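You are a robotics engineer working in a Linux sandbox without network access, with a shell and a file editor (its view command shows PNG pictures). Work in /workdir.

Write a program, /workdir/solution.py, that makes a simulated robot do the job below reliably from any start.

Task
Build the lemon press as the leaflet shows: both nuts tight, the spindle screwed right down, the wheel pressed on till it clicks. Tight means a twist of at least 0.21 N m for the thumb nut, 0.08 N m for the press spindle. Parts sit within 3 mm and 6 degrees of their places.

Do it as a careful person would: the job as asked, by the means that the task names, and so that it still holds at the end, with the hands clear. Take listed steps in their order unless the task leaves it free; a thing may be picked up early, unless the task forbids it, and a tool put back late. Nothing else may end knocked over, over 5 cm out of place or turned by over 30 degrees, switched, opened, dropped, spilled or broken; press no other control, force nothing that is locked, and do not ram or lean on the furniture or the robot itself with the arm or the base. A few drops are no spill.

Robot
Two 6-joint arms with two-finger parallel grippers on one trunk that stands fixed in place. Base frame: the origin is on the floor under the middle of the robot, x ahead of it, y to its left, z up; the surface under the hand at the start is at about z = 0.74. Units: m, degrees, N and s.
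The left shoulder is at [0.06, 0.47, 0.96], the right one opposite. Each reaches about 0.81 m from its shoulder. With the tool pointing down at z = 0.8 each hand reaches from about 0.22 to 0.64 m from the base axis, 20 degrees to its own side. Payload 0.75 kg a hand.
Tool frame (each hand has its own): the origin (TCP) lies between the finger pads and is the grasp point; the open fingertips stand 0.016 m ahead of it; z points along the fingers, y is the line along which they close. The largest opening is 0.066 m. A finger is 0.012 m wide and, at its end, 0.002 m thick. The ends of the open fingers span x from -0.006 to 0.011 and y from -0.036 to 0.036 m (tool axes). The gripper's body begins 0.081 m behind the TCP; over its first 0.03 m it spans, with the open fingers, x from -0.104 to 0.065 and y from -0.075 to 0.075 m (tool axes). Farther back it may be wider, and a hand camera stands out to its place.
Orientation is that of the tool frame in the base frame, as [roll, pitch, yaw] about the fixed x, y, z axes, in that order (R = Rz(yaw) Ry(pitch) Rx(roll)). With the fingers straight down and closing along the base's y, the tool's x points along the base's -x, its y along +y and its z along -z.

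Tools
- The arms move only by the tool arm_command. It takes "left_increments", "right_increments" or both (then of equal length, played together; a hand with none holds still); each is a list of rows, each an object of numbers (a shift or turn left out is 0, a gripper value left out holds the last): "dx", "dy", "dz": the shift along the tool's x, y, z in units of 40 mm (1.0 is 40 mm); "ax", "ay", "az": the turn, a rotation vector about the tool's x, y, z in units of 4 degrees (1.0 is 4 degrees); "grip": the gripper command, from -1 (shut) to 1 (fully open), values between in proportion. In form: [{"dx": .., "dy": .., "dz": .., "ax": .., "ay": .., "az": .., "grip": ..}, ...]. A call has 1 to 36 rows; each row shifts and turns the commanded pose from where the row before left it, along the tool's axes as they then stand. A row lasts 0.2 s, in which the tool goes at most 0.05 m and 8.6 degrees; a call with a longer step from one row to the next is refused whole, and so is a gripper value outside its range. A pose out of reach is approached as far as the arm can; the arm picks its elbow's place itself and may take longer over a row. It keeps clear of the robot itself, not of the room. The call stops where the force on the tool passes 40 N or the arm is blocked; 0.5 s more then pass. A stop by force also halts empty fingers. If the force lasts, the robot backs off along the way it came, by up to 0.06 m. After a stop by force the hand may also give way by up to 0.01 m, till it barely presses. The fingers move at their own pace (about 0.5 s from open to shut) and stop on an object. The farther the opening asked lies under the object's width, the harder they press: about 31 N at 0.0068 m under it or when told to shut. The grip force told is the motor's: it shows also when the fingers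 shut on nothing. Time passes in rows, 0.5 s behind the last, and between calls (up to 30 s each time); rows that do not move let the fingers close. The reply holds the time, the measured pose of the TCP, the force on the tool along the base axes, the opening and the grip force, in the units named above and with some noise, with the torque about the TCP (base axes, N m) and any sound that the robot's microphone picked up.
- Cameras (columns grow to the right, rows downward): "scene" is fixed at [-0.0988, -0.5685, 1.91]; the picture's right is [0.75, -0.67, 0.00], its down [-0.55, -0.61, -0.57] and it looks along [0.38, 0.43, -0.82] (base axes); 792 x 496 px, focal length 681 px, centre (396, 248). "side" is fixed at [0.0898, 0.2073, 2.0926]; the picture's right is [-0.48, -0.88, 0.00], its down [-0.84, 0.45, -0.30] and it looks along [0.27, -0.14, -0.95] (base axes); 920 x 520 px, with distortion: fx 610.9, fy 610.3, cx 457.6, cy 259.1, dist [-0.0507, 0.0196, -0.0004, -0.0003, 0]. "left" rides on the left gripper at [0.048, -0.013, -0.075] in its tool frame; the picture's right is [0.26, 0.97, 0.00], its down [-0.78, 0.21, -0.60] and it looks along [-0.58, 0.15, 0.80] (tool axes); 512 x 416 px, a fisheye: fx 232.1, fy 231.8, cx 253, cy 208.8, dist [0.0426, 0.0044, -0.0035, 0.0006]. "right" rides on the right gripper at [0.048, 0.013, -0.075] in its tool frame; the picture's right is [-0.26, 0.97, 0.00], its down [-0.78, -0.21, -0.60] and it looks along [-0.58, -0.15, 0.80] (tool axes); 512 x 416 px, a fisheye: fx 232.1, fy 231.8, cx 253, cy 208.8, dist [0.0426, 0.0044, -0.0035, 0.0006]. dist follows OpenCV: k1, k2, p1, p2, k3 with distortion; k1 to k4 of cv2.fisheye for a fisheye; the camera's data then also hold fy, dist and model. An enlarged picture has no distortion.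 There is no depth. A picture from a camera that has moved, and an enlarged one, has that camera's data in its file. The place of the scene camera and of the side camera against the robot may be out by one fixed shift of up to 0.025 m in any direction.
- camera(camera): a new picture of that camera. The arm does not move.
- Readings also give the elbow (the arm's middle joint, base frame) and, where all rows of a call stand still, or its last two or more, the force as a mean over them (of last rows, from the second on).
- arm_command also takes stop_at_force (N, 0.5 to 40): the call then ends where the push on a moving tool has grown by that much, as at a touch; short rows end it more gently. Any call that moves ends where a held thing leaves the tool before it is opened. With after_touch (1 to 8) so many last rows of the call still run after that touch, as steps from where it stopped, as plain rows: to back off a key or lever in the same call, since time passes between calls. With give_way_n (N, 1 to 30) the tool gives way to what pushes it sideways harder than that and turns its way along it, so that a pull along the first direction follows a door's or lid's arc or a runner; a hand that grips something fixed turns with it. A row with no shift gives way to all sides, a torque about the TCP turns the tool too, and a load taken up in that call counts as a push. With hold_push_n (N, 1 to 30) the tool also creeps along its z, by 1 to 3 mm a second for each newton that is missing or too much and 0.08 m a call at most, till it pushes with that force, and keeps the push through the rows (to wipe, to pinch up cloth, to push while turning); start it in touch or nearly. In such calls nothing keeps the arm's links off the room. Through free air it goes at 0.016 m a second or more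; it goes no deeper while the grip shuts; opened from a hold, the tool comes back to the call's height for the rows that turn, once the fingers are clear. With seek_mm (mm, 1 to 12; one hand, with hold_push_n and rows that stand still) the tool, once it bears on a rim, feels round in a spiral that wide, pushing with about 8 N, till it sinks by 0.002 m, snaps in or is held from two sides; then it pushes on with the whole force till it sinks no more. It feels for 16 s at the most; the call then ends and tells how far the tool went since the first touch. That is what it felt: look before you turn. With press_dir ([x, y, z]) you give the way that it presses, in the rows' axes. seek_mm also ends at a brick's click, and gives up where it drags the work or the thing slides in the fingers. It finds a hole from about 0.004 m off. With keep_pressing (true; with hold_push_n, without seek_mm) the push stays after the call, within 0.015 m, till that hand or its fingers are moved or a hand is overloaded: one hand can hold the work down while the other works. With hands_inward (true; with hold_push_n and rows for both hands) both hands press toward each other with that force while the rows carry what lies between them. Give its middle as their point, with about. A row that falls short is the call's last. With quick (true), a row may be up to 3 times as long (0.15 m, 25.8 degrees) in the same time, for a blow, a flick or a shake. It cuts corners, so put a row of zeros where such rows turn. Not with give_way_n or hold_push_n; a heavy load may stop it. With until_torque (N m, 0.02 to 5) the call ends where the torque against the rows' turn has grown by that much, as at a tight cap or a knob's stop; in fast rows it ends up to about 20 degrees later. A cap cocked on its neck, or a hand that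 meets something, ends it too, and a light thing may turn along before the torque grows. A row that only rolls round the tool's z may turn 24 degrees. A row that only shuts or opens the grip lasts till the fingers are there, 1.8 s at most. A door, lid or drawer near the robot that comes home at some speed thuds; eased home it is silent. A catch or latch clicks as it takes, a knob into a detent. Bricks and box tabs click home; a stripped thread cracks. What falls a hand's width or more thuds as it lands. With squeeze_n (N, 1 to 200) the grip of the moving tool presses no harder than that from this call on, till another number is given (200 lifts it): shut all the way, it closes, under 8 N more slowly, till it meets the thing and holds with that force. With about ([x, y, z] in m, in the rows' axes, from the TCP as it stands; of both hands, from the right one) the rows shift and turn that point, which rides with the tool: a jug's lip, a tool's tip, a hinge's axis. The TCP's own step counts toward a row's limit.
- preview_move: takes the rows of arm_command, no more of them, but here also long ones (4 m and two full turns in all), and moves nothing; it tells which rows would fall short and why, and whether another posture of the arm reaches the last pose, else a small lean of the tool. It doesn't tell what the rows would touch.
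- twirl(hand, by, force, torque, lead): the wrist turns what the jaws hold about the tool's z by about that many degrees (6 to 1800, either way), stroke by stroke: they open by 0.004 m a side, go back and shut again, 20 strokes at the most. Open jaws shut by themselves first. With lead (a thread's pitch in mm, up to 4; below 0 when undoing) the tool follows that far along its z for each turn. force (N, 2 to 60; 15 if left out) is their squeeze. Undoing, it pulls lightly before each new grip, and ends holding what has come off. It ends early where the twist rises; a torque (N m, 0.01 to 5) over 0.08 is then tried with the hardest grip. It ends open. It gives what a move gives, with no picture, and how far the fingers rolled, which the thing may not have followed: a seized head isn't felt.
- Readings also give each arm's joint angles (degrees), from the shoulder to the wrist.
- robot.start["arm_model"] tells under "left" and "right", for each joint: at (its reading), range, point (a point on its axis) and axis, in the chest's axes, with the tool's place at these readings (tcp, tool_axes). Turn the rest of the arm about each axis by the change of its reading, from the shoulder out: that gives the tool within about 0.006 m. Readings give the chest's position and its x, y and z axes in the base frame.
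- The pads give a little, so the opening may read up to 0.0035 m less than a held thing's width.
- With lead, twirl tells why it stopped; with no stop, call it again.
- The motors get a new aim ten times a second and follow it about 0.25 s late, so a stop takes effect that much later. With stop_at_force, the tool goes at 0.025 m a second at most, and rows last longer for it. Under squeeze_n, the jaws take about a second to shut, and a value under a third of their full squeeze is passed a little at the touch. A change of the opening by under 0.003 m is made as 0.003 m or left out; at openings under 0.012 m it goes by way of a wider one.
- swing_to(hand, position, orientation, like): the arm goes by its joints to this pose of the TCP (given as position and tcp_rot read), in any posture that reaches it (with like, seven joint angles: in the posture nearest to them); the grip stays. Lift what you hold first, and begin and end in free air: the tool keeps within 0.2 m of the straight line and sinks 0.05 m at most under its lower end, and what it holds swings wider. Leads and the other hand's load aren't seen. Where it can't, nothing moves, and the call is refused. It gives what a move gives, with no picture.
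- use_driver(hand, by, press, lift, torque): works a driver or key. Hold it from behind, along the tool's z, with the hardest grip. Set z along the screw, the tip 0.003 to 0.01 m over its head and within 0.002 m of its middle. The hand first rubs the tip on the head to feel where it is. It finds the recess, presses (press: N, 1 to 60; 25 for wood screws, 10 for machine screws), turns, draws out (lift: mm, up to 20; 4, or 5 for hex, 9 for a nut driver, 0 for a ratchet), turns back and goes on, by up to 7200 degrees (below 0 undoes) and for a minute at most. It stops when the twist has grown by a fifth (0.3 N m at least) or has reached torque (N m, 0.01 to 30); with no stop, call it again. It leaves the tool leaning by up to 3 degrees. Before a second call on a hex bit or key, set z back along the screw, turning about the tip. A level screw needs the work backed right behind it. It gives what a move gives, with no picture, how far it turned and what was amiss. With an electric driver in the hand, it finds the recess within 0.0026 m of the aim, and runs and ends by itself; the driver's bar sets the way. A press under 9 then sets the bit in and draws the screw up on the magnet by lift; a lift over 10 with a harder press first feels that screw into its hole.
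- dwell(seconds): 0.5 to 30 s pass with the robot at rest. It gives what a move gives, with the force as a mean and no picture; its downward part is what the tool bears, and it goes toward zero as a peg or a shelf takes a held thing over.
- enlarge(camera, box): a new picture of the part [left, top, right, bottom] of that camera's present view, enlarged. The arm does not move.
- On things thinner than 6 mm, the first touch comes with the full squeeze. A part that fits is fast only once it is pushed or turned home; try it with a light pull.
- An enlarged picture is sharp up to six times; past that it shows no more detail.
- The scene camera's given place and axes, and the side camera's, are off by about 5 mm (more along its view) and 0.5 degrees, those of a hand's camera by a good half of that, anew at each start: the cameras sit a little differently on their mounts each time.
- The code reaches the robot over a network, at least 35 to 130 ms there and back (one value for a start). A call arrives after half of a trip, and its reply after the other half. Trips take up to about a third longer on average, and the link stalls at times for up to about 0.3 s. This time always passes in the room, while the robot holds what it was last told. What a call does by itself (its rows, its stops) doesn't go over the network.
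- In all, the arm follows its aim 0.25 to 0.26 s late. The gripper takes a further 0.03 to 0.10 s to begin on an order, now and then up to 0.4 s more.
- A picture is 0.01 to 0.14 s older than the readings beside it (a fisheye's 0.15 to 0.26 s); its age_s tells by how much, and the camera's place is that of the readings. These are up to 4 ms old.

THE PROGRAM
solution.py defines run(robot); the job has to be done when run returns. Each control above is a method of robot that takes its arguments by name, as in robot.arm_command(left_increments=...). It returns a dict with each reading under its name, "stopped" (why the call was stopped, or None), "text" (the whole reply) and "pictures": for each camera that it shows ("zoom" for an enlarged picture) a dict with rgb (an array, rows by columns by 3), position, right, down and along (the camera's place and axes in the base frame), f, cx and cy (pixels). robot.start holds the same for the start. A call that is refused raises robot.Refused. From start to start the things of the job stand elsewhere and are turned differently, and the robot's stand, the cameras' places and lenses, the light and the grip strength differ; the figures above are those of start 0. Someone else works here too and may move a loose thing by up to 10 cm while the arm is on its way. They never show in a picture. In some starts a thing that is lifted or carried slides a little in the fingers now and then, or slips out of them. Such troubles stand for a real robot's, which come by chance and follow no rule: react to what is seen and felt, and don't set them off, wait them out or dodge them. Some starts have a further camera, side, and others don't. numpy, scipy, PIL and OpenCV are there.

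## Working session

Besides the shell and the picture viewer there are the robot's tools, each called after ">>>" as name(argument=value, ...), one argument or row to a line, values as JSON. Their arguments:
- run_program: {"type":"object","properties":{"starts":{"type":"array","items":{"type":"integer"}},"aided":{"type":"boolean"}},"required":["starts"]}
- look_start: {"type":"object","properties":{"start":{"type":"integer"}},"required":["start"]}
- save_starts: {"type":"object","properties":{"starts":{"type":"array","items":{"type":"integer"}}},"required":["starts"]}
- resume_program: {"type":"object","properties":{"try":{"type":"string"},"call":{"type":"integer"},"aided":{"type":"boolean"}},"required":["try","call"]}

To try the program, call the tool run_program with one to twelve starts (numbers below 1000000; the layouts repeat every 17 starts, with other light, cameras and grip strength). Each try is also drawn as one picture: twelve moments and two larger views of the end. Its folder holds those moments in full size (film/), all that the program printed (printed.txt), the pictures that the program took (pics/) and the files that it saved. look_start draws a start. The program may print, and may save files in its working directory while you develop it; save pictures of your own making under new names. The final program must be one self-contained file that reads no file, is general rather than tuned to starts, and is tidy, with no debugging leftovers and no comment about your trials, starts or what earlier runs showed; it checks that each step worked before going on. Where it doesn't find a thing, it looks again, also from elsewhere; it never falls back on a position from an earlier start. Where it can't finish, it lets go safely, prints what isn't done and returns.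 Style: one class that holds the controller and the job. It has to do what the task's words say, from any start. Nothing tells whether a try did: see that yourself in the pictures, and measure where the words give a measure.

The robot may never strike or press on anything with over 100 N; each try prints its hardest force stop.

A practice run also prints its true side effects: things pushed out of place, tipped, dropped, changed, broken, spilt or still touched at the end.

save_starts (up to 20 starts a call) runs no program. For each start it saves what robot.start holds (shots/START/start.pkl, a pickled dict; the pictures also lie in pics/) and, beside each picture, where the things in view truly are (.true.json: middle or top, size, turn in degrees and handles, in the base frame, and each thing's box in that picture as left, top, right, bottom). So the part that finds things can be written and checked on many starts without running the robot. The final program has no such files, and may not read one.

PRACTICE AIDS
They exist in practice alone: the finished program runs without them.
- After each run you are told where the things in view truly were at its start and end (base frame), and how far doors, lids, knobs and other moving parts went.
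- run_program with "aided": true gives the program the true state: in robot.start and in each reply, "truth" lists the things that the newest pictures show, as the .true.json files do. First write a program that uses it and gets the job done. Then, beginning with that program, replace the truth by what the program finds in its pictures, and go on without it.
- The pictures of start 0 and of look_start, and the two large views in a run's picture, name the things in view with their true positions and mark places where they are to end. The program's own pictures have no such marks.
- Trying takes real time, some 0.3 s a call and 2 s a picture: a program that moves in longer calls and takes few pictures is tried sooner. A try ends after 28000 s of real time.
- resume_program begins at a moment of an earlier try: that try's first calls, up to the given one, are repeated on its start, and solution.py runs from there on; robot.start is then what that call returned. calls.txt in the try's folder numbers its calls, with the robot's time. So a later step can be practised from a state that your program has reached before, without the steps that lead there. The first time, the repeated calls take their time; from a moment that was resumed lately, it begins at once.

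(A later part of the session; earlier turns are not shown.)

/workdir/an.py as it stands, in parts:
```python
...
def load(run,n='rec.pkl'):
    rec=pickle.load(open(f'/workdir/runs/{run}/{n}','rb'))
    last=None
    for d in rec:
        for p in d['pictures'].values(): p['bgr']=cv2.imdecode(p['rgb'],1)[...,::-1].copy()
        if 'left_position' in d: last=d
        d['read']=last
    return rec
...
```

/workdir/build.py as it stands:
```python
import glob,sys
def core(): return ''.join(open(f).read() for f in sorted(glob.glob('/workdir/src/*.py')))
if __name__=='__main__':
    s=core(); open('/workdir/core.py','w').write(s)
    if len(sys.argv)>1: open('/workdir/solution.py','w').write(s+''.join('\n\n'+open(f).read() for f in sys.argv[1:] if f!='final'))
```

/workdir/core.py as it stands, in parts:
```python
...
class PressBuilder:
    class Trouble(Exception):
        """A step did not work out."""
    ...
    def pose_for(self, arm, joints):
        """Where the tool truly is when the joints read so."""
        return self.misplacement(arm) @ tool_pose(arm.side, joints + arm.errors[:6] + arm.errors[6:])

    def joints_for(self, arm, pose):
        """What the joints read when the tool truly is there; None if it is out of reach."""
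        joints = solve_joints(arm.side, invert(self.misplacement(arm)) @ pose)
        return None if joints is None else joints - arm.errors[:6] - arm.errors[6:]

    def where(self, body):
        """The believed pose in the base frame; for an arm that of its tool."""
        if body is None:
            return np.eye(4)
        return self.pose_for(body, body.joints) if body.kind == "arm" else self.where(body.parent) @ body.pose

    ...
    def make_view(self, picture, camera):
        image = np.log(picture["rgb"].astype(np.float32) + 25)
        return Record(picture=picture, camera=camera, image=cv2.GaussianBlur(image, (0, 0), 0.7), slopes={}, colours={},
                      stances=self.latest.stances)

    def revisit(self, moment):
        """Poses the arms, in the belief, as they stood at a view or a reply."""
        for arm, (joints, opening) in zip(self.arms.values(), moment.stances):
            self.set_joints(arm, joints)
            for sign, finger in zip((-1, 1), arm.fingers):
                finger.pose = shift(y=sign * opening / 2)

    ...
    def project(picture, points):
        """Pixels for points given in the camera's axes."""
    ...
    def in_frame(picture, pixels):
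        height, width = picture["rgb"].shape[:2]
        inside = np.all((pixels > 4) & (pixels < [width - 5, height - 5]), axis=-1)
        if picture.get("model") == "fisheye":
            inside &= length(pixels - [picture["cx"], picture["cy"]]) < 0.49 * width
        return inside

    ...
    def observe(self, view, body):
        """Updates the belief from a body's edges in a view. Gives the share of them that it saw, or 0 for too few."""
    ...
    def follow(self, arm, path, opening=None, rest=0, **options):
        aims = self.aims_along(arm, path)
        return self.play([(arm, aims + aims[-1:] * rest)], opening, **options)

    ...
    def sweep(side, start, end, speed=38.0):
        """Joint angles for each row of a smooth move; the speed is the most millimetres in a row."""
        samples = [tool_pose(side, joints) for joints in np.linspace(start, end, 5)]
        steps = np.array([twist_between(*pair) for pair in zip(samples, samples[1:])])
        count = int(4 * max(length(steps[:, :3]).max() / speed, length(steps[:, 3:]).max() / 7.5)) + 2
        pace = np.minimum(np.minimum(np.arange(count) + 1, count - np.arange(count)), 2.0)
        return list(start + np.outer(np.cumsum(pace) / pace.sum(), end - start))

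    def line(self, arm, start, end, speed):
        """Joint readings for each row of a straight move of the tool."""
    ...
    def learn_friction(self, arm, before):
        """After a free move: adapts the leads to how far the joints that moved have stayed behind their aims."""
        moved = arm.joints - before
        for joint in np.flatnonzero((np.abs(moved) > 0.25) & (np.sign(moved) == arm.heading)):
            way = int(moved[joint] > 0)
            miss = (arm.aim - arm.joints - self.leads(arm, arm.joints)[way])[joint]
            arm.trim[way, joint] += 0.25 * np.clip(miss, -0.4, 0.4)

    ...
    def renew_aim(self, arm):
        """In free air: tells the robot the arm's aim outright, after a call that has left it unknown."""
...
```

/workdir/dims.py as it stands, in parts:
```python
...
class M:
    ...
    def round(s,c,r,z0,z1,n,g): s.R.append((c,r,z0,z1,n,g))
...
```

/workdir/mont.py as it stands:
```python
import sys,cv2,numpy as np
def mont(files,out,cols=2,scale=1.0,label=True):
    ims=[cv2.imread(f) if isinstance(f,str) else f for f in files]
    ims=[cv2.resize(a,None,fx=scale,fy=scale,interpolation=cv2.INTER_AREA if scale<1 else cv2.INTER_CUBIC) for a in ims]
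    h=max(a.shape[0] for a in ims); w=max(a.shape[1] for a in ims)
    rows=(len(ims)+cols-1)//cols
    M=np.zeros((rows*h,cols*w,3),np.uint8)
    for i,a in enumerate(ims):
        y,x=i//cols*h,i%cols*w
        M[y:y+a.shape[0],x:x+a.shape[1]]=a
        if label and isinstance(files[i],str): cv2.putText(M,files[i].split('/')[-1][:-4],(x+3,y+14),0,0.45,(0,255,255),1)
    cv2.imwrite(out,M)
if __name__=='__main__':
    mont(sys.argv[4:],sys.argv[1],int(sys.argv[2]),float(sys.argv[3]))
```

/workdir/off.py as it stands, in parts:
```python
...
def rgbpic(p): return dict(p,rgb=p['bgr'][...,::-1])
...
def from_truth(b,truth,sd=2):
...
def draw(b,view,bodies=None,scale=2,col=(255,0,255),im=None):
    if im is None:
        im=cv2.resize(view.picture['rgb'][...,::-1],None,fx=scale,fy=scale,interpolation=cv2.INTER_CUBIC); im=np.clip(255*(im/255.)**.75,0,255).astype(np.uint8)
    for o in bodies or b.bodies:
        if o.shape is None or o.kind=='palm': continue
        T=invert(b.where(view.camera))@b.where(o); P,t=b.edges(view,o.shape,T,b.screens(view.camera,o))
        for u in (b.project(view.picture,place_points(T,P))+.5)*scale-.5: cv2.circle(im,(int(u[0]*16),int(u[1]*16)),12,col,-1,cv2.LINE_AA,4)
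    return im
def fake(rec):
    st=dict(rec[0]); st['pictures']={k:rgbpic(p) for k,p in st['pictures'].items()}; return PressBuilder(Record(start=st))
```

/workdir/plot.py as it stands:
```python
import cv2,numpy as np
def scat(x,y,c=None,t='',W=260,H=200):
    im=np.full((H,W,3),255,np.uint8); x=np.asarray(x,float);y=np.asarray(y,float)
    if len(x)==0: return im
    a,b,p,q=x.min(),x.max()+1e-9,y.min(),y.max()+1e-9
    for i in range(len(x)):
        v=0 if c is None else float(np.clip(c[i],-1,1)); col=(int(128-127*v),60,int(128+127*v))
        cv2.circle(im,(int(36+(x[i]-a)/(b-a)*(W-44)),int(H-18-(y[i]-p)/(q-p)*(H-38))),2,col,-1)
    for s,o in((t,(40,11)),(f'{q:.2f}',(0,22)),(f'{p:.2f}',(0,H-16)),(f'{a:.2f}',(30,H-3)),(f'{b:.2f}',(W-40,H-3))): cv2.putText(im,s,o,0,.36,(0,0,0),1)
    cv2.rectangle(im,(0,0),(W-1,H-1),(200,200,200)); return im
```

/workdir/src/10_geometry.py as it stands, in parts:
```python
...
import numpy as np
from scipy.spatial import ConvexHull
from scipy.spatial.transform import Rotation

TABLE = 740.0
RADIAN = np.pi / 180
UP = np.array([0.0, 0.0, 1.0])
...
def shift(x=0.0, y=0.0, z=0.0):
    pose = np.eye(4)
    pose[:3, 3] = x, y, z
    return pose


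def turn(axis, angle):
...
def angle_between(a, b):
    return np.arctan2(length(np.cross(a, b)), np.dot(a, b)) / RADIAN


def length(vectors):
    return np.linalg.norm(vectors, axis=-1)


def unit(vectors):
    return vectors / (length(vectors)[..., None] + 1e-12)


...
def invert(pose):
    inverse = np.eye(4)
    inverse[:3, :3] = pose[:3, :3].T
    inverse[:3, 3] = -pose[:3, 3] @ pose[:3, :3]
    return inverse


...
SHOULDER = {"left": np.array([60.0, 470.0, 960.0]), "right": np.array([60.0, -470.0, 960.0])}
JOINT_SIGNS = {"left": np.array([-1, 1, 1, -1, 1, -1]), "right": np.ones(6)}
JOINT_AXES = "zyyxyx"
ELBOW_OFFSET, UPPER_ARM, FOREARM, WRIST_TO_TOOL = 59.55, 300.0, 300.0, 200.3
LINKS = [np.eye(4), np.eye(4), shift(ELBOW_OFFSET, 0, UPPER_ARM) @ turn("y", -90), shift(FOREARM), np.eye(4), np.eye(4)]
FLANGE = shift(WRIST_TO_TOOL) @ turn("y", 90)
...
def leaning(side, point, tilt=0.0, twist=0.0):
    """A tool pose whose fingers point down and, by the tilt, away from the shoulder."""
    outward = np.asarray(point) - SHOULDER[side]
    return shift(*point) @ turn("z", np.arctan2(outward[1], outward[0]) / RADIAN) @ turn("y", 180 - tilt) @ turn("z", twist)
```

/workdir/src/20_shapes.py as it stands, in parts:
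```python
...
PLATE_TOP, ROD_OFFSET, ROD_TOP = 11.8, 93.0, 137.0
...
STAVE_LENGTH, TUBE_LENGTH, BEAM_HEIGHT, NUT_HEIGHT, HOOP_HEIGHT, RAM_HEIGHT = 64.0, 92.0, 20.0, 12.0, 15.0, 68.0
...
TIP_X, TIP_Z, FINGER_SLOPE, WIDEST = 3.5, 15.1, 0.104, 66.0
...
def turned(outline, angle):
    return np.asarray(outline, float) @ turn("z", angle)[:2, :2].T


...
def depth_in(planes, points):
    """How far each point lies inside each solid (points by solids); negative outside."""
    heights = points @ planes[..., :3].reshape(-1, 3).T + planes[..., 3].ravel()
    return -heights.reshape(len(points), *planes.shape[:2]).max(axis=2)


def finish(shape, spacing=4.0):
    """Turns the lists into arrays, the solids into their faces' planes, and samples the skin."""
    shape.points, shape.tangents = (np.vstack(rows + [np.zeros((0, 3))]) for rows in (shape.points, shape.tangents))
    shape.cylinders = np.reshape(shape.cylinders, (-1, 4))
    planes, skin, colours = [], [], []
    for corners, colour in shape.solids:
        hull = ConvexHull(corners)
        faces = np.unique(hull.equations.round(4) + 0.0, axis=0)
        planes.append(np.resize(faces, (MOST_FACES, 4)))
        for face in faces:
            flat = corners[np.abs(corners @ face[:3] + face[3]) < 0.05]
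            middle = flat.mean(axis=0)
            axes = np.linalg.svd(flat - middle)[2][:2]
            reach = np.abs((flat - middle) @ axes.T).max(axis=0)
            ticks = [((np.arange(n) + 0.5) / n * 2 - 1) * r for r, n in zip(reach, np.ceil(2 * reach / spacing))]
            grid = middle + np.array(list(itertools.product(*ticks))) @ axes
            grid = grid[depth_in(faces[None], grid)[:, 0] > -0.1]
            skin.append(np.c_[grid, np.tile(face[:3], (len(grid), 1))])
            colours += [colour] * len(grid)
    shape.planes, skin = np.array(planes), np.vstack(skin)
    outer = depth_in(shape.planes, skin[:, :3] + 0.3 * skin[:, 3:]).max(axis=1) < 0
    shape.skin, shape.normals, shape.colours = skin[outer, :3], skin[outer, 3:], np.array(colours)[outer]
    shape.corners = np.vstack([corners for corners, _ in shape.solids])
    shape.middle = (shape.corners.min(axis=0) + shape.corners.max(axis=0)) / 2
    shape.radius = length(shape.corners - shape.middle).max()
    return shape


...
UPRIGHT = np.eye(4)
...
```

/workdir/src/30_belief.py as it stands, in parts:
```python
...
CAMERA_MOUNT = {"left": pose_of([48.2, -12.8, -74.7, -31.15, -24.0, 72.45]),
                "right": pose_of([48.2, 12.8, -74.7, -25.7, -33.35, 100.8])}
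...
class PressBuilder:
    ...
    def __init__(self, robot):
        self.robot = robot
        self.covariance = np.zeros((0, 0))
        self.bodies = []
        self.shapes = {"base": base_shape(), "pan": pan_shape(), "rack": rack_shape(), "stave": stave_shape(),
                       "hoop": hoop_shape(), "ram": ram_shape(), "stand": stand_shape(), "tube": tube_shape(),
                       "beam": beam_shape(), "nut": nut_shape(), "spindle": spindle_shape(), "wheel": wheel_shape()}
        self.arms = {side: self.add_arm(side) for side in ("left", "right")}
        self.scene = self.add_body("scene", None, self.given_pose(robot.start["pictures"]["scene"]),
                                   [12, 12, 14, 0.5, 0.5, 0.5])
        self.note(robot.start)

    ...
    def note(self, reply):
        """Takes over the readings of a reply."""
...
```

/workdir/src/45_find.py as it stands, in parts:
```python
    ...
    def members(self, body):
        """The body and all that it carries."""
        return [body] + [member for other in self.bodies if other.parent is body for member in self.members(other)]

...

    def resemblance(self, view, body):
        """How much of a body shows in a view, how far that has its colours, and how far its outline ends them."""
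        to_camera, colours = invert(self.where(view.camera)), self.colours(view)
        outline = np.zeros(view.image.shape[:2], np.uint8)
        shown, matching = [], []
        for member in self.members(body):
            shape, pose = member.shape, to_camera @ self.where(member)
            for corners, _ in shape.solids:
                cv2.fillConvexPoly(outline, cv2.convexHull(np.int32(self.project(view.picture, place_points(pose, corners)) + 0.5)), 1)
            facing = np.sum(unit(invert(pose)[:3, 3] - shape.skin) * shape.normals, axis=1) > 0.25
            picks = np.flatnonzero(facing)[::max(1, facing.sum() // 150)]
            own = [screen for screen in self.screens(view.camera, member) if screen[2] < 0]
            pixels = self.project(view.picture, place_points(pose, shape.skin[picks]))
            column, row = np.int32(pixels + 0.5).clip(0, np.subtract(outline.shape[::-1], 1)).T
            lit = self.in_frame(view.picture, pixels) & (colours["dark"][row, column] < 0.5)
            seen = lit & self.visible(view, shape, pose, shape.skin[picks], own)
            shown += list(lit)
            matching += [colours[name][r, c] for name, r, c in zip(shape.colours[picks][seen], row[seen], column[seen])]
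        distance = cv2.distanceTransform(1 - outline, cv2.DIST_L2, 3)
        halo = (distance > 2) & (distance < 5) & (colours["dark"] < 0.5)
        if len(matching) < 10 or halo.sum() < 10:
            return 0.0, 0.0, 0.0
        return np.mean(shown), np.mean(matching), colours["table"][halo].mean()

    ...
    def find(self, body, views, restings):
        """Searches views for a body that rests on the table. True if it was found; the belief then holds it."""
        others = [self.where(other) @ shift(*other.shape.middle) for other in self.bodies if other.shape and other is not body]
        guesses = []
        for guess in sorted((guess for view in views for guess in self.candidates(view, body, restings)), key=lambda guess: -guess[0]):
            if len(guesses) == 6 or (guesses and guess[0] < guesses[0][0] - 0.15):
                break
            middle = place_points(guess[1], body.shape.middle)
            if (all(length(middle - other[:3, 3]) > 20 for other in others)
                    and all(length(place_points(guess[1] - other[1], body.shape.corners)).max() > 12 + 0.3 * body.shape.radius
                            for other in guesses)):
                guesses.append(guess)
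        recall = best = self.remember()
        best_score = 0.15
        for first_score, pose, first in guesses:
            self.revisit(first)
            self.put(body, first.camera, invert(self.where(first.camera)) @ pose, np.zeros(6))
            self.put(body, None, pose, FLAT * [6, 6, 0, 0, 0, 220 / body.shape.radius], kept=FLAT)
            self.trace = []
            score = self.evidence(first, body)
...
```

View /workdir/v/a.png

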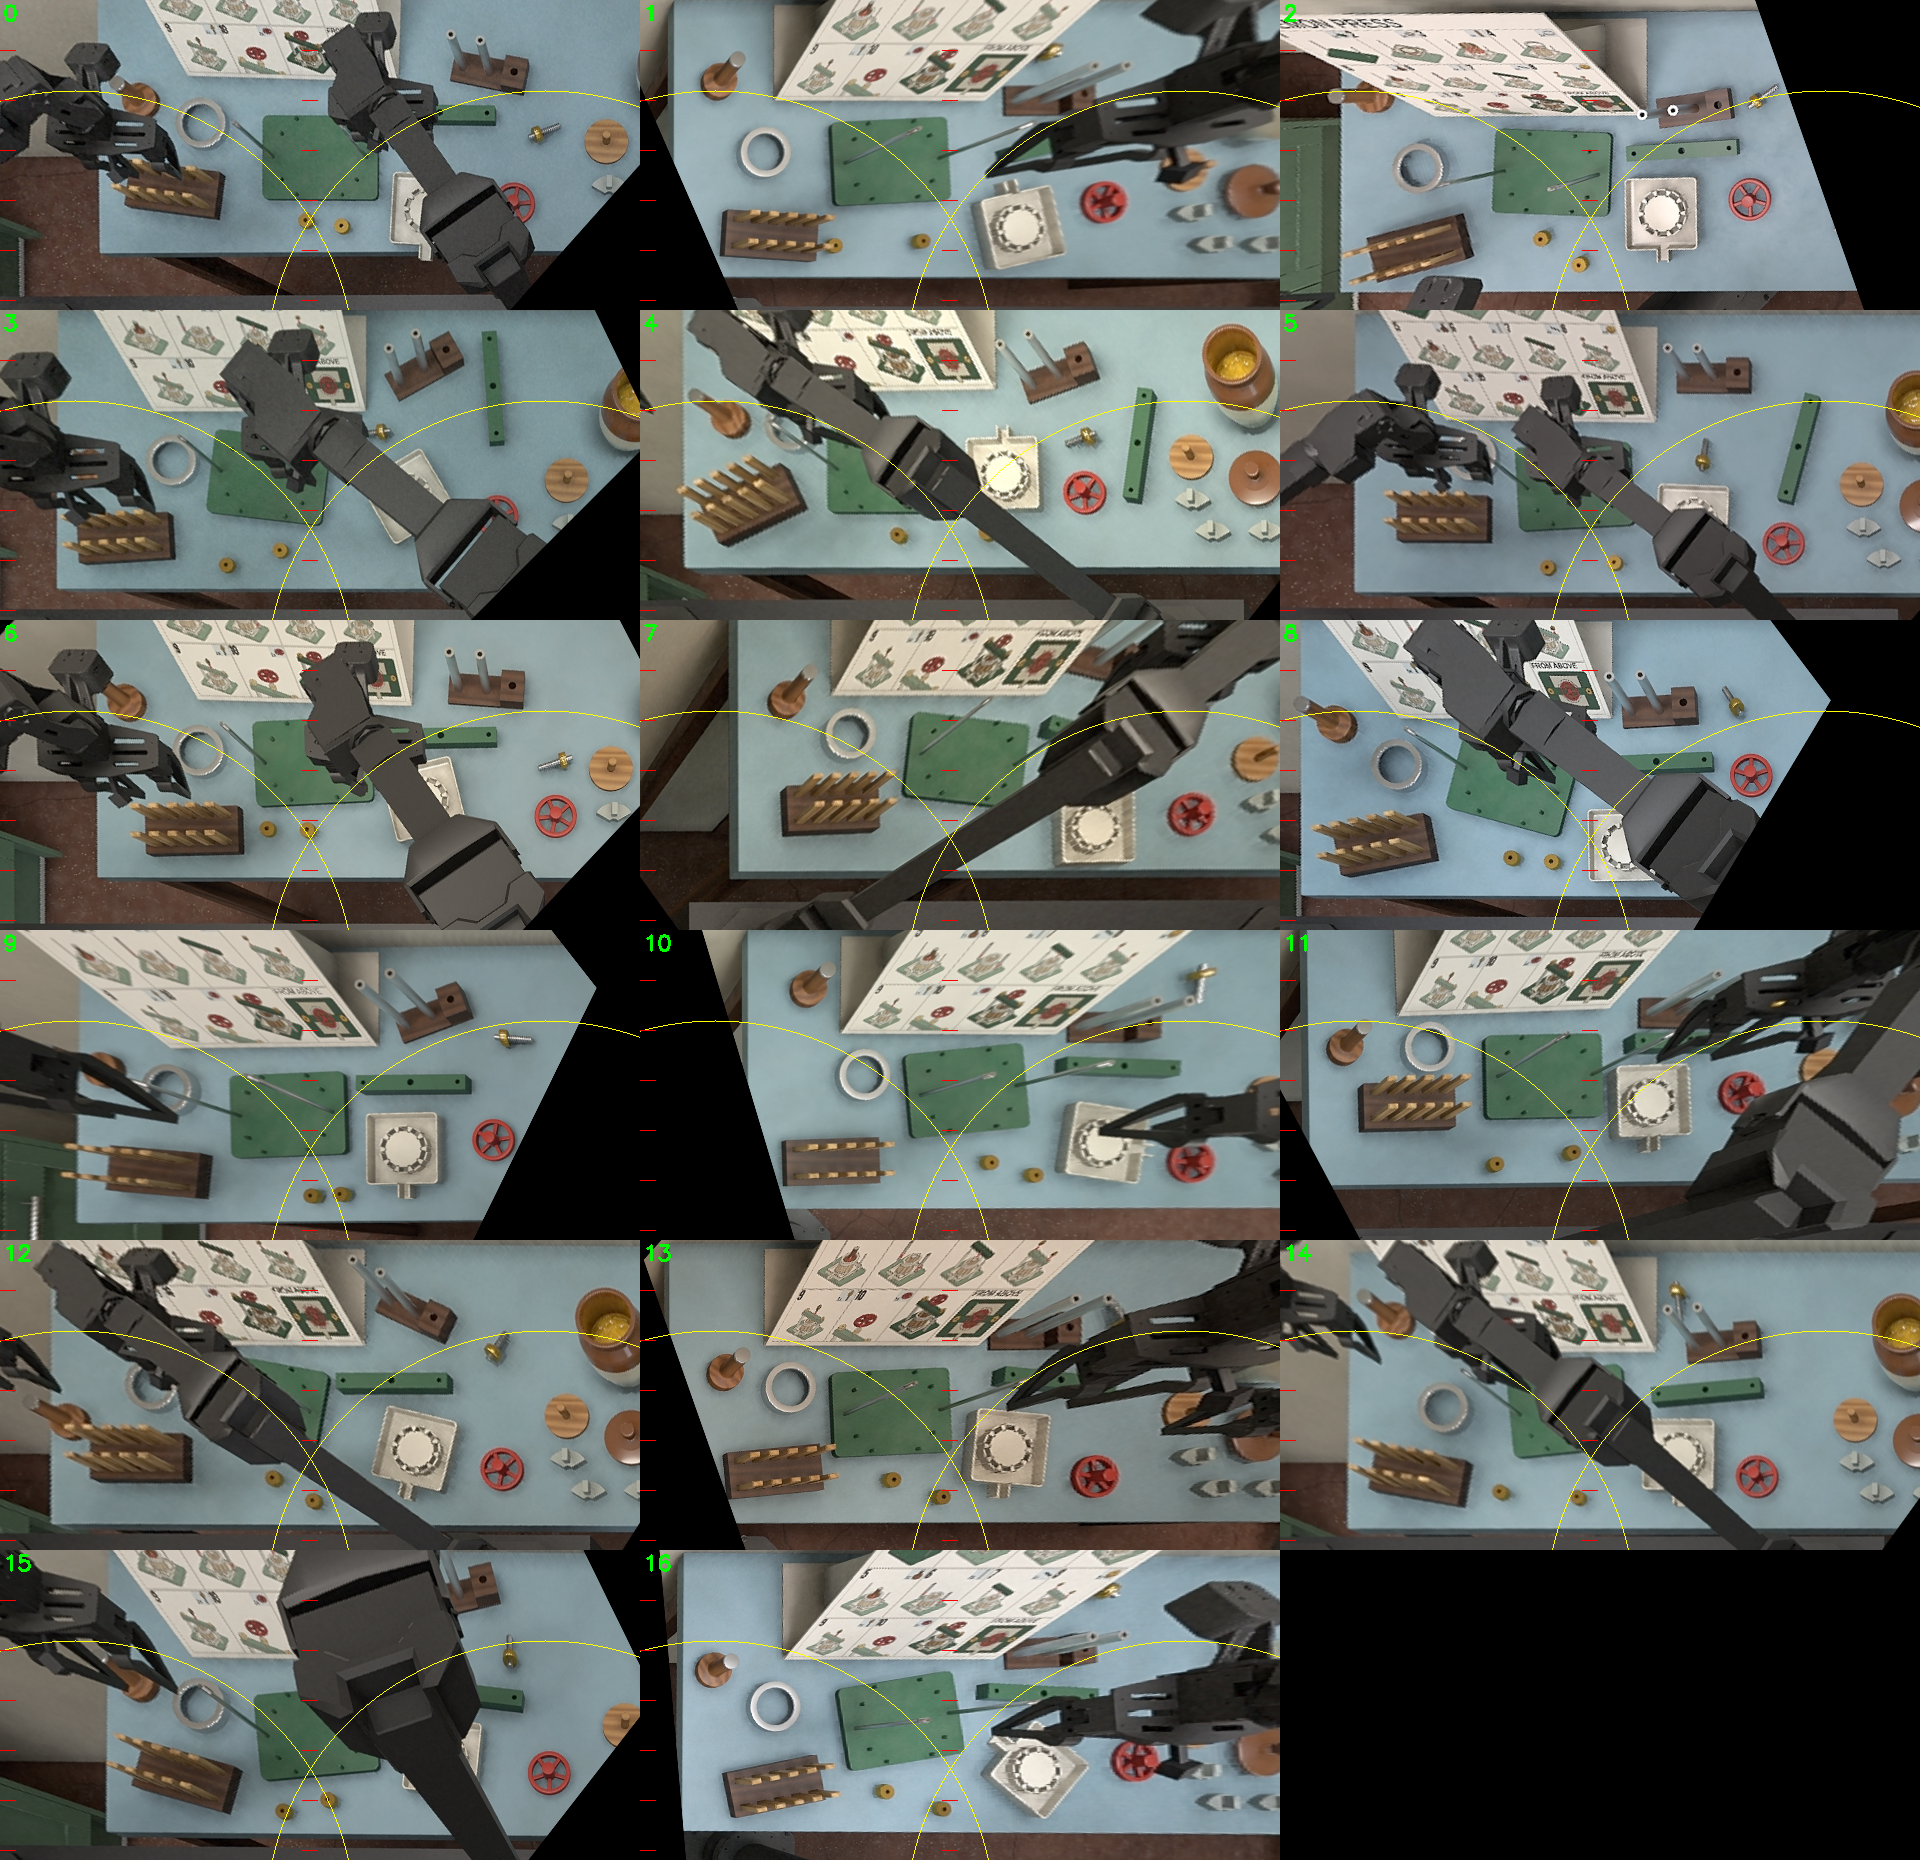

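```bash
cd /workdir
cat > src/25_grasps.py <<'EOF'

# ------------------------------------------------------------------------------------------------------ grasps

ALL_ROUND, LEANS = range(0, 360, 15), range(-45, 46, 15)


def pinches(point, azimuths, tilts, width, bite, gap=7.0, use="carry", cost=0.0):
    """Grasps of a point in a thing's axes. The jaws close across the azimuth, the fingers lean about that line
    by the tilt, and their tips reach past the point by the bite. A thing to be twirled lies on the tool's axis."""
    back = shift(0 if use == "twirl" else -3, 0, bite - TIP_Z)
    return [Record(pose=shift(*point) @ turn("z", azimuth) @ turn("y", 180 - tilt) @ back,
                   width=width, opening=width + 2 * gap, use=use, cost=cost) for azimuth in azimuths for tilt in tilts]


def wall_pinches(radius, z, azimuths, tilts, width, bite):
    return [grasp for azimuth in azimuths
            for grasp in pinches((*turned((0, radius), azimuth), z), (azimuth, azimuth + 180), tilts, width, bite)]


GRASPS = {
    "base": [grasp for x in (-ROD_OFFSET, ROD_OFFSET) for grasp in pinches((x, 0, 58), ALL_ROUND, LEANS, 8, 11, 9)],
    "pan": wall_pinches(68.8, 12, (-90, 0, 90), LEANS, 2.5, 5),
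    "stave": [grasp for z in (8, STAVE_LENGTH - 8) for grasp in
              pinches((0, 0, z), (0, 180), ALL_ROUND, 9, 7) + pinches((0, 0, z), (90, 270), ALL_ROUND, 18, 2.5, use="shift")],
    "hoop": wall_pinches(43.3, HOOP_HEIGHT - 1.5, ALL_ROUND, (-15, 0, 15), 12, 5.5),
    "ram": pinches((0, 0, RAM_HEIGHT - 12), ALL_ROUND, ALL_ROUND, 28, 7, 6),
    "tube": [grasp for z in (12, TUBE_LENGTH - 12) for grasp in pinches((0, 0, z), ALL_ROUND, ALL_ROUND, 18, 7)],
    "beam": pinches((0, 0, 12), (0, 180), LEANS, 30, 6),
    "nut": pinches((0, 0, 6), ALL_ROUND, [0], 30, 3.5, use="twirl") + pinches((0, 0, 7.5), ALL_ROUND, LEANS, 30, 2, use="shift"),
    "spindle": (pinches((0, 0, 7), ALL_ROUND, [0], 28, 4.5, use="twirl")
                + pinches((0, 0, -17), ALL_ROUND, (75, 90, 105, -75, -90, -105), 12, 7, use="offer")
                + pinches((0, 0, 7), ALL_ROUND, ALL_ROUND, 28, 6, 6, use="shift")),
    "wheel": pinches((0, 0, 19), ALL_ROUND, LEANS, 24, 5.5),
}

# The poses, in a thing's own axes, in which it looks and serves the same.
SPINS = [turn("z", angle) for angle in ALL_ROUND]
HALF_TURNS = [turn("z", 0), turn("z", 180)]
ALIKE = {"pan": [UPRIGHT], "hoop": SPINS, "ram": SPINS, "beam": HALF_TURNS, "nut": SPINS, "spindle": SPINS, "wheel": SPINS,
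         "stave": HALF_TURNS + [pose @ shift(z=STAVE_LENGTH) @ turn("y", 180) for pose in HALF_TURNS],
         "tube": SPINS + [pose @ shift(z=TUBE_LENGTH) @ turn("y", 180) for pose in SPINS]}

EOF
cat > src/55_plan.py <<'EOF'
    # ----------------------------------------------------------------------------------------------- planning

    def map_clutter(self, views):
        """Finds the table's edges and the room that other things take: all that no view sees the table through."""
        grid = np.stack(np.meshgrid(np.arange(180, 820, 8.0), np.arange(-760, 700, 8.0), TABLE + np.arange(0, 300, 15.0),
                                    indexing="ij"), axis=-1).astype(np.float32)
        free, taken = np.zeros(grid.shape[:3], bool), np.zeros(grid.shape[:2], int)
        for view in views:
            self.revisit(view)
            colours = self.colours(view)
            pixels = self.project(view.picture, place_points(invert(self.where(view.camera)), grid))
            column, row = np.moveaxis(np.int32(pixels + 0.5).clip(0, np.subtract(colours["dark"].shape[::-1], 1)), -1, 0)
            inside = self.in_frame(view.picture, pixels)
            free |= inside & (cv2.erode(colours["table"], None) > 0.5)[row, column]
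            known = self.silhouette(view, [body for body in self.bodies if body.shape and body.kind != "palm"])
            strange = cv2.dilate(np.maximum(np.maximum(colours["table"], colours["dark"]), known), np.ones((5, 5))) < 0.3
            taken += (inside & strange[row, column])[..., 0]
        self.revisit(self.latest)
        bare = grid[cv2.morphologyEx(np.uint8(free[..., 0]), cv2.MORPH_OPEN, np.ones((3, 3))) > 0][:, 0]
        self.front, self.left_edge = np.percentile(bare[:, 0], 0.5), np.percentile(bare[:, 1], 99.8)
        on_top = (grid[..., 0, 0] > self.front + 12) & (grid[..., 0, 1] < self.left_edge - 12)
        columns = cv2.morphologyEx(np.uint8((taken > 0) & ~free[..., 0] & on_top), cv2.MORPH_OPEN, np.ones((2, 2)))
        solid = np.logical_and.accumulate(~free, axis=2) & (cv2.dilate(columns, None) > 0)[..., None]
        self.clutter = grid[solid & ~binary_erosion(solid)] + 7 * UP

    def obstacles(self, *apart):
        """Points on everything but these bodies and arms and what they carry."""
        left_out = {id(member) for body in apart for member in self.members(body)}
        return np.vstack([self.clutter] + [place_points(self.where(body), body.shape.skin[body.shape.normals[:, 2] > -0.9])
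                                           for body in self.bodies if body.shape and id(body) not in left_out])

    def room(self, arm, pose, opening, points, load=None):
        """How far a hand at a pose, and a load in it, stay from the table and from the points; 30 at most."""
        parts = [(arm.palm.shape, pose)] + [(finger.shape, pose @ shift(y=sign * opening / 2))
                                            for sign, finger in zip((-1, 1), arm.fingers)]
        if load is not None:
            parts.append((load.shape, pose @ load.pose))
        least = 30.0
        for shape, at in parts:
            least = min(least, (shape.corners @ at[2, :3]).min() + at[2, 3] - TABLE)
            near = place_points(invert(at), points[np.abs(points @ at[:3, 2] - at[:3, 3] @ at[:3, 2] - shape.middle[2]) < shape.half[2] + least])
            gaps = (np.abs(near - shape.middle) - shape.half).max(axis=1, initial=-99)
            if shape is parts[-1][0] and load is not None:
                least = min(least, gaps.min(initial=30))
            else:
                least = min(least, -depth_in(shape.planes, near[gaps < least]).max(initial=-30))
        return least

    def effort(self, arm, poses):
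        """How hard a hand finds it to take these poses: stretch, lean and twist. Infinite if it cannot."""
        joints = []
        for pose in poses:
            joints.append(self.joints_for(arm, pose))
            if joints[-1] is None or np.any(joints[-1] < LOWEST_JOINTS) or np.any(joints[-1] > HIGHEST_JOINTS):
                return np.inf
        _, _, elbow, roll, pitch, twist = np.abs(joints).T
        return ((max(0, 55 - elbow.min()) / 22) ** 2 + (angle_between(poses[0][:3, 2], -UP) / 40) ** 2
                + (twist.max() / 170) ** 4 + (roll.max() / 90) ** 2 + max(0, 30 - pitch.min()) / 15)

    @staticmethod
    def pick_poses(pose, rise):
        """The tool's poses for taking a thing: standing off, coming in, grasping, lifting."""
        return [pose @ shift(z=-STAND_OFF), pose @ shift(z=-STAND_OFF / 2), pose, shift(z=rise) @ pose]

    @staticmethod
    def put_poses(pose, goal):
        """The tool's poses for putting a thing in: hovering, going down, letting go, backing off."""
        return [shift(z=goal.entry + HOVER) @ pose, shift(z=goal.entry / 2 + goal.drop) @ pose,
                shift(z=goal.drop) @ pose, shift(z=goal.drop) @ pose @ shift(z=-STAND_OFF)]

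    def plan(self, body, start, goal):
        """The best arm, grasp and seat for taking a body from a pose, or from the hand that holds it, to a goal."""
        holder = next((arm for arm in self.arms.values() if arm.held is body and arm.side in goal.sides), None)
        if holder:
            choices = [(holder, Record(**dict(vars(holder.grasp), pose=invert(body.pose))))]
        else:
            choices = [(self.arms[side], grasp) for side in goal.sides for grasp in GRASPS[body.kind] if grasp.use in goal.uses]
        seats, known, options = goal.seat @ np.array(goal.alike), {}, []

        def cached(name, arm, pose, compute):
            key = name, arm.side, (pose[:3].round(2) + 0.0).tobytes()
            if key not in known:
                known[key] = compute()
            return known[key]

        for arm, grasp in choices:
            pick = start @ grasp.pose
            first = 0.0 if holder else self.effort(arm, self.pick_poses(pick, body.rise)) if pick[2, 2] < -0.55 else np.inf
            if first < np.inf:
                for seat, put in zip(seats, self.where(goal.parent) @ seats @ grasp.pose):
                    if put[2, 2] < -0.55:
                        second = cached("effort", arm, put, lambda: self.effort(arm, self.put_poses(put, goal)))
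                        wrist = abs(self.twist_of(arm, put) - self.twist_of(arm, pick)) / 400
                        options.append(Record(cost=first + second + wrist + grasp.cost, arm=arm, grasp=grasp, seat=seat, pick=pick, put=put))
        around = {arm.side: self.obstacles(arm, body) for arm, _ in choices[:1] + choices[-1:]}
        own, best = place_points(start, body.shape.skin), None
        for option in sorted((option for option in options if option.cost < np.inf), key=lambda option: option.cost):
            if best and option.cost > best.cost - 0.02:
                break
            arm, grasp, points = option.arm, option.grasp, around[option.arm.side]
            room = cached("put", arm, option.put, lambda: min(
                self.room(arm, pose, grasp.width + 2 * RELEASE, points) for pose in self.put_poses(option.put, goal)))
            if room > 1.2 and not holder:
                room = min(room, cached("pick", arm, option.pick, lambda: min(
                    [self.room(arm, pose, grasp.opening, points) for pose in self.pick_poses(option.pick, body.rise)]
                    + [30 * (self.room(arm, option.pick, grasp.opening, own) > 1.2)])))
            option.cost += max(0, 8 - room) / 6
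            if room > 1.2 and (best is None or option.cost < best.cost):
                best = option
        return best

    @staticmethod
    def twist_of(arm, pose):
        """Roughly the wrist's angle for a pose of the tool."""
        outward = pose[:2, 3] - SHOULDER[arm.side][:2]
        return np.arctan2(outward[0] * pose[1, 1] - outward[1] * pose[0, 1], outward @ pose[:2, 1]) / RADIAN % 360 - 90

    def free_spots(self, body, sides, keep_clear):
        """Places on the table with room for a body, those first that are roomy and handy for these arms."""
        spots = np.array(list(itertools.product(np.arange(self.front + 10, 640, 12), np.arange(-620, self.left_edge, 12))))
        gap = cKDTree(np.vstack([self.obstacles(body, *self.arms.values())[:, :2], *keep_clear])).query(spots)[0]
        edge = np.minimum(spots[:, 0] - self.front, self.left_edge - spots[:, 1])
        spare = np.minimum(gap, edge + 10) - length(body.shape.half[:2] if body.kind in ("pan", "nut") else body.shape.half)
        cost = np.maximum(0, 45 - spare) + sum(np.abs(length(spots - SHOULDER[side][:2]) - 450).clip(70) for side in sides) / 4
        chosen = []
        for k in np.argsort(cost):
            if spare[k] > 10 and len(chosen) < 10 and all(length(spots[k] - spot) > 45 for spot in chosen):
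                chosen.append(spots[k])
        return chosen

    def raised(self, arm, pose, height, pull):
        """Joint readings for the tool lifted to a height and drawn toward the shoulder, at least by the pull."""
        inward = unit((SHOULDER[arm.side] - pose[:3, 3]) * [1, 1, 0])
        for distance in np.arange(pull, 300, 10):
            joints = self.joints_for(arm, shift(*inward * distance + max(0, height - pose[2, 3]) * UP) @ pose)
            if joints is not None and joints[2] > LOWEST_JOINTS[2]:
                return joints
        return self.joints_for(arm, pose)

    def route(self, arm, goal, opening):
        """Joint readings, one for each row, that take the tool to a pose clear of everything."""
        start, end, points = self.where(arm), self.line(arm, goal, goal, 1)[0], self.obstacles(arm)
        slack = [self.room(arm, pose, opening, points, arm.held) - 3 for pose in (start, goal)]
        routes = []
        for height, pull in itertools.product(TABLE + np.array([0, 70, 110, 150, 190, 230, 280, 330]), (0, 70, 160)):
            stops = [arm.joints] + [self.raised(arm, pose, height, draw) for pose, draw in
                                    ((start, 0), (start, pull), (goal, pull), (goal, 0))] + [end]
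            routes.append([joints for pair in zip(stops, stops[1:]) if np.abs(pair[1] - pair[0]).max() > 0.3
                           for joints in self.sweep(arm.side, *pair)] or [end])
        for margin, path in itertools.product((22, 10), sorted(routes, key=len)):
            for k in np.argsort(np.arange(len(path)) % 4, kind="stable"):
                pose = self.pose_for(arm, path[k])
                away = [length(pose[:3, 3] - at[:3, 3]) + angle_between(pose[:3, 0], at[:3, 0]) for at in (start, goal)]
                if self.room(arm, pose, opening, points, arm.held) < min(margin, *(slack + 0.1 * np.array(away))):
                    break
            else:
                return path
        raise self.Trouble("there is no clear way for the hand")

    def travel(self, arm, goal, opening=None):
        """Takes the tool to a pose through free air."""
        self.renew_aim(arm)
        path = self.route(arm, goal, max(arm.opening, opening or 0))
        before = path[max(0, len(path) - 3)]
        self.follow(arm, path, opening, rest=1)
        self.learn_friction(arm, before)
        arm.parked = False

    def park(self, *arms):
        for arm in arms:
            if not arm.parked:
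                self.travel(arm, leaning(arm.side, SHOULDER[arm.side] * [1, 0.8, 1] + [190, 0, 50]))
                arm.parked = True

EOF
python3 - <<'EOF'
p='/workdir/src/10_geometry.py'; s=open(p).read()
s=s.replace("from scipy.spatial import ConvexHull\n","from scipy.ndimage import binary_erosion\nfrom scipy.spatial import ConvexHull, cKDTree\n")
s=s.replace('JOINT_AXES = "zyyxyx"\n','JOINT_AXES = "zyyxyx"\nLOWEST_JOINTS, HIGHEST_JOINTS = np.array([-160, -90, 23, -140, 14, -168]), np.array([160, 67, 165, 140, 121, 168])\n')
open(p,'w').write(s)
p='/workdir/src/20_shapes.py'; s=open(p).read()
s=s.replace("    shape.radius =","    shape.half = shape.corners.max(axis=0) - shape.middle\n    shape.radius =")
open(p,'w').write(s)
p='/workdir/src/45_find.py'; s=open(p).read()
s=s.replace('''    def resemblance(''','''    def silhouette(self, view, bodies):
        """The pixels of a view that these bodies cover."""
        covered = np.zeros(view.image.shape[:2], np.uint8)
        for body in bodies:
            pose = invert(self.where(view.camera)) @ self.where(body)
            for corners in (place_points(pose, corners) for corners, _ in body.shape.solids):
                if unit(corners)[:, 2].min() > -0.2:
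                    cv2.fillConvexPoly(covered, cv2.convexHull(np.int32(self.project(view.picture, corners) + 0.5)), 1)
        return covered

    def resemblance(''')
s=s.replace("        outline = np.zeros(view.image.shape[:2], np.uint8)\n","        outline = self.silhouette(view, self.members(body))\n")
a=s.index("            for corners, _ in shape.solids:\n                cv2.fill"); b=s.index("            facing =")
s=s[:a]+s[b:]
s=s.replace("        others = [self.where(other) @ shift(*other.shape.middle) for other in self.bodies if other.shape and other is not body]\n","        others = cKDTree(self.obstacles(body, *self.arms.values())[len(self.clutter):])\n")
a=s.index("            middle = place_points(guess[1]"); b=s.index("                guesses.append")
s=s[:a]+'''            if (all(length(place_points(guess[1] - other[1], body.shape.corners)).max() > 12 + 0.3 * body.shape.radius
                    for other in guesses)
                    and np.mean(others.query(place_points(guess[1], body.shape.skin[::9]))[0] < 8) < 0.25):
'''+s[b:]
open(p,'w').write(s)
EOF
```

```text
(no output)
```

```bash
cd /workdir && cat > t20.py <<'EOF'
from off import *
ims=[]
for st in range(9):
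    rec=an.load(f'010_start{st}'); 
    # reference: calibration from scene objects only
    b=fake(rec); W=from_truth(b,rec[0]['truth']); order=W['base']+W.get('rack',[])+W['pan']+W.get('stand',[])+W.get('hoop',[])+W.get('ram',[])
    D=[d for d in rec[1:] if d['tag']=='survey' and d['pictures']]
    c=fake(rec); sh={'left':[],'right':[]}
    for d in D:
        b.note(d['read']); c.note(d['read']); h=d['args']['camera']; arm=b.arms[h]; v=b.make_view(rgbpic(d['pictures'][h]),arm.camera)
        [b.observe(v,o) for o in order if length(b.where(o)[:3,3]-b.where(arm.camera)[:3,3])<520]
        v=c.make_view(rgbpic(d['pictures'][h]),c.arms[h].camera); sh[h]+=[round(float(c.observe(v,f)),1) for f in c.arms[h].fingers]
        if st in(0,4) and d is D[1] or st in (0,4) and d is D[7]: ims.append(draw(c,v,c.arms[h].fingers,scale=2)[200:700,50:950])
    for h in b.arms:
        f=lambda b:(b.arms[h].camera.pose-CAMERA_MOUNT[h])[:3,3]
        R=CAMERA_MOUNT[h][:3,:3]; sd=lambda b:np.sqrt(np.diag(R@b.covariance[b.arms[h].camera.states,b.arms[h].camera.states][:3,:3]@R.T))
        print(st,h[0],f(b).round(1),sd(b).round(1),'| fingers',f(c).round(1),sd(c).round(1),sh[h][:6])
mont(ims,'v/a.png',2,1)
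EOF
sed -i 's/        self.bodies = \[\]/        self.bodies = []\n        self.clutter = np.zeros((0, 3))/' src/30_belief.py; python3 t20.py
```

```text
0 l [2.  1.  1.1] [0.5 0.6 1.3] | fingers [1.5 0.  1.2] [0.2 0.3 0.2] [1.0, 1.0, 1.0, 1.0, 1.0, 1.0]
0 r [-4.3 -0.7  2. ] [0.4 0.6 1.2] | fingers [-5.2 -0.3  0.9] [0.2 0.2 0.2] [1.0, 1.0, 1.0, 1.0, 1.0, 1.0]
1 l [ 2.2 -2.9  0.9] [0.5 0.6 1.2] | fingers [ 1.7 -2.8 -1.8] [0.2 0.3 0.2] [1.0, 1.0, 1.0, 1.0, 1.0, 1.0]
1 r [-2.4  3.2  3.8] [0.5 0.6 1.3] | fingers [-2.9  2.5  3.3] [0.2 0.3 0.2] [1.0, 1.0, 1.0, 1.0, 1.0, 1.0]
2 l [ 3.2  2.2 -1. ] [0.5 0.6 1.2] | fingers [ 2.1  2.  -1.7] [0.2 0.3 0.2] [1.0, 1.0, 1.0, 1.0, 1.0, 1.0]
2 r [1.7 0.2 3.7] [0.5 0.7 1.3] | fingers [ 1.3 -1.2  5.4] [0.2 0.3 0.2] [1.0, 1.0, 1.0, 1.0, 1.0, 1.0]
3 l [2.6 2.3 3.8] [0.5 0.6 1.2] | fingers [0.9 2.3 3.4] [0.2 0.3 0.2] [1.0, 1.0, 1.0, 1.0, 1.0, 1.0]
3 r [-1.4  1.1 -0.6] [0.5 0.6 1.2] | fingers [-2.2  1.8 -1.6] [0.2 0.3 0.2] [1.0, 1.0, 1.0, 1.0, 1.0, 1.0]
4 l [-1.9  0.8  3.5] [0.5 0.6 1.2] | fingers [-2.2 -0.1  2.7] [0.2 0.3 0.2] [1.0, 1.0, 1.0, 1.0, 1.0, 1.0]
4 r [ 3.8  2.6 -0.7] [0.6 0.7 1.3] | fingers [2.2 1.5 0.8] [0.2 0.3 0.2] [1.0, 1.0, 1.0, 1.0, 1.0, 1.0]
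5 l [-1.8 -1.5  1.2] [0.5 0.6 1.2] | fingers [-3.2 -1.5 -0.3] [0.2 0.3 0.2] [1.0, 1.0, 1.0, 1.0, 1.0, 1.0]
5 r [ 1.9  0.1 -0.2] [0.5 0.6 1.3] | fingers [ 1.4 -0.  -1.9] [0.2 0.3 0.2] [1.0, 1.0, 0.9, 1.0, 0.9, 1.0]
6 l [ 1.1  2.  -4.4] [0.5 0.6 1.3] | fingers [ 0.2  0.8 -4.2] [0.2 0.3 0.2] [1.0, 1.0, 1.0, 1.0, 1.0, 1.0]
6 r [0.7 2.  2.2] [0.5 0.6 1.3] | fingers [-1.3  2.7  5.2] [0.2 0.3 0.2] [1.0, 1.0, 1.0, 1.0, 1.0, 1.0]
7 l [ 1.2 -0.8 -0.5] [0.5 0.6 1.2] | fingers [ 0.3 -2.4  1.4] [0.2 0.3 0.2] [1.0, 1.0, 1.0, 1.0, 1.0, 1.0]
7 r [ 2.5 -2.6  0. ] [0.5 0.6 1.2] | fingers [ 0.9 -2.9 -1.1] [0.2 0.3 0.2] [1.0, 0.8, 1.0, 1.0, 1.0, 0.9]
8 l [2.4 1.  0.5] [0.4 0.6 1.2] | fingers [2.2 0.9 0.2] [0.2 0.3 0.2] [1.0, 1.0, 1.0, 1.0, 1.0, 1.0]
8 r [ 1.2 -0.1  0.6] [0.6 0.7 1.3] | fingers [ 1.2 -0.3  0.2] [0.2 0.3 0.2] [1.0, 1.0, 1.0, 1.0, 1.0, 1.0]
```

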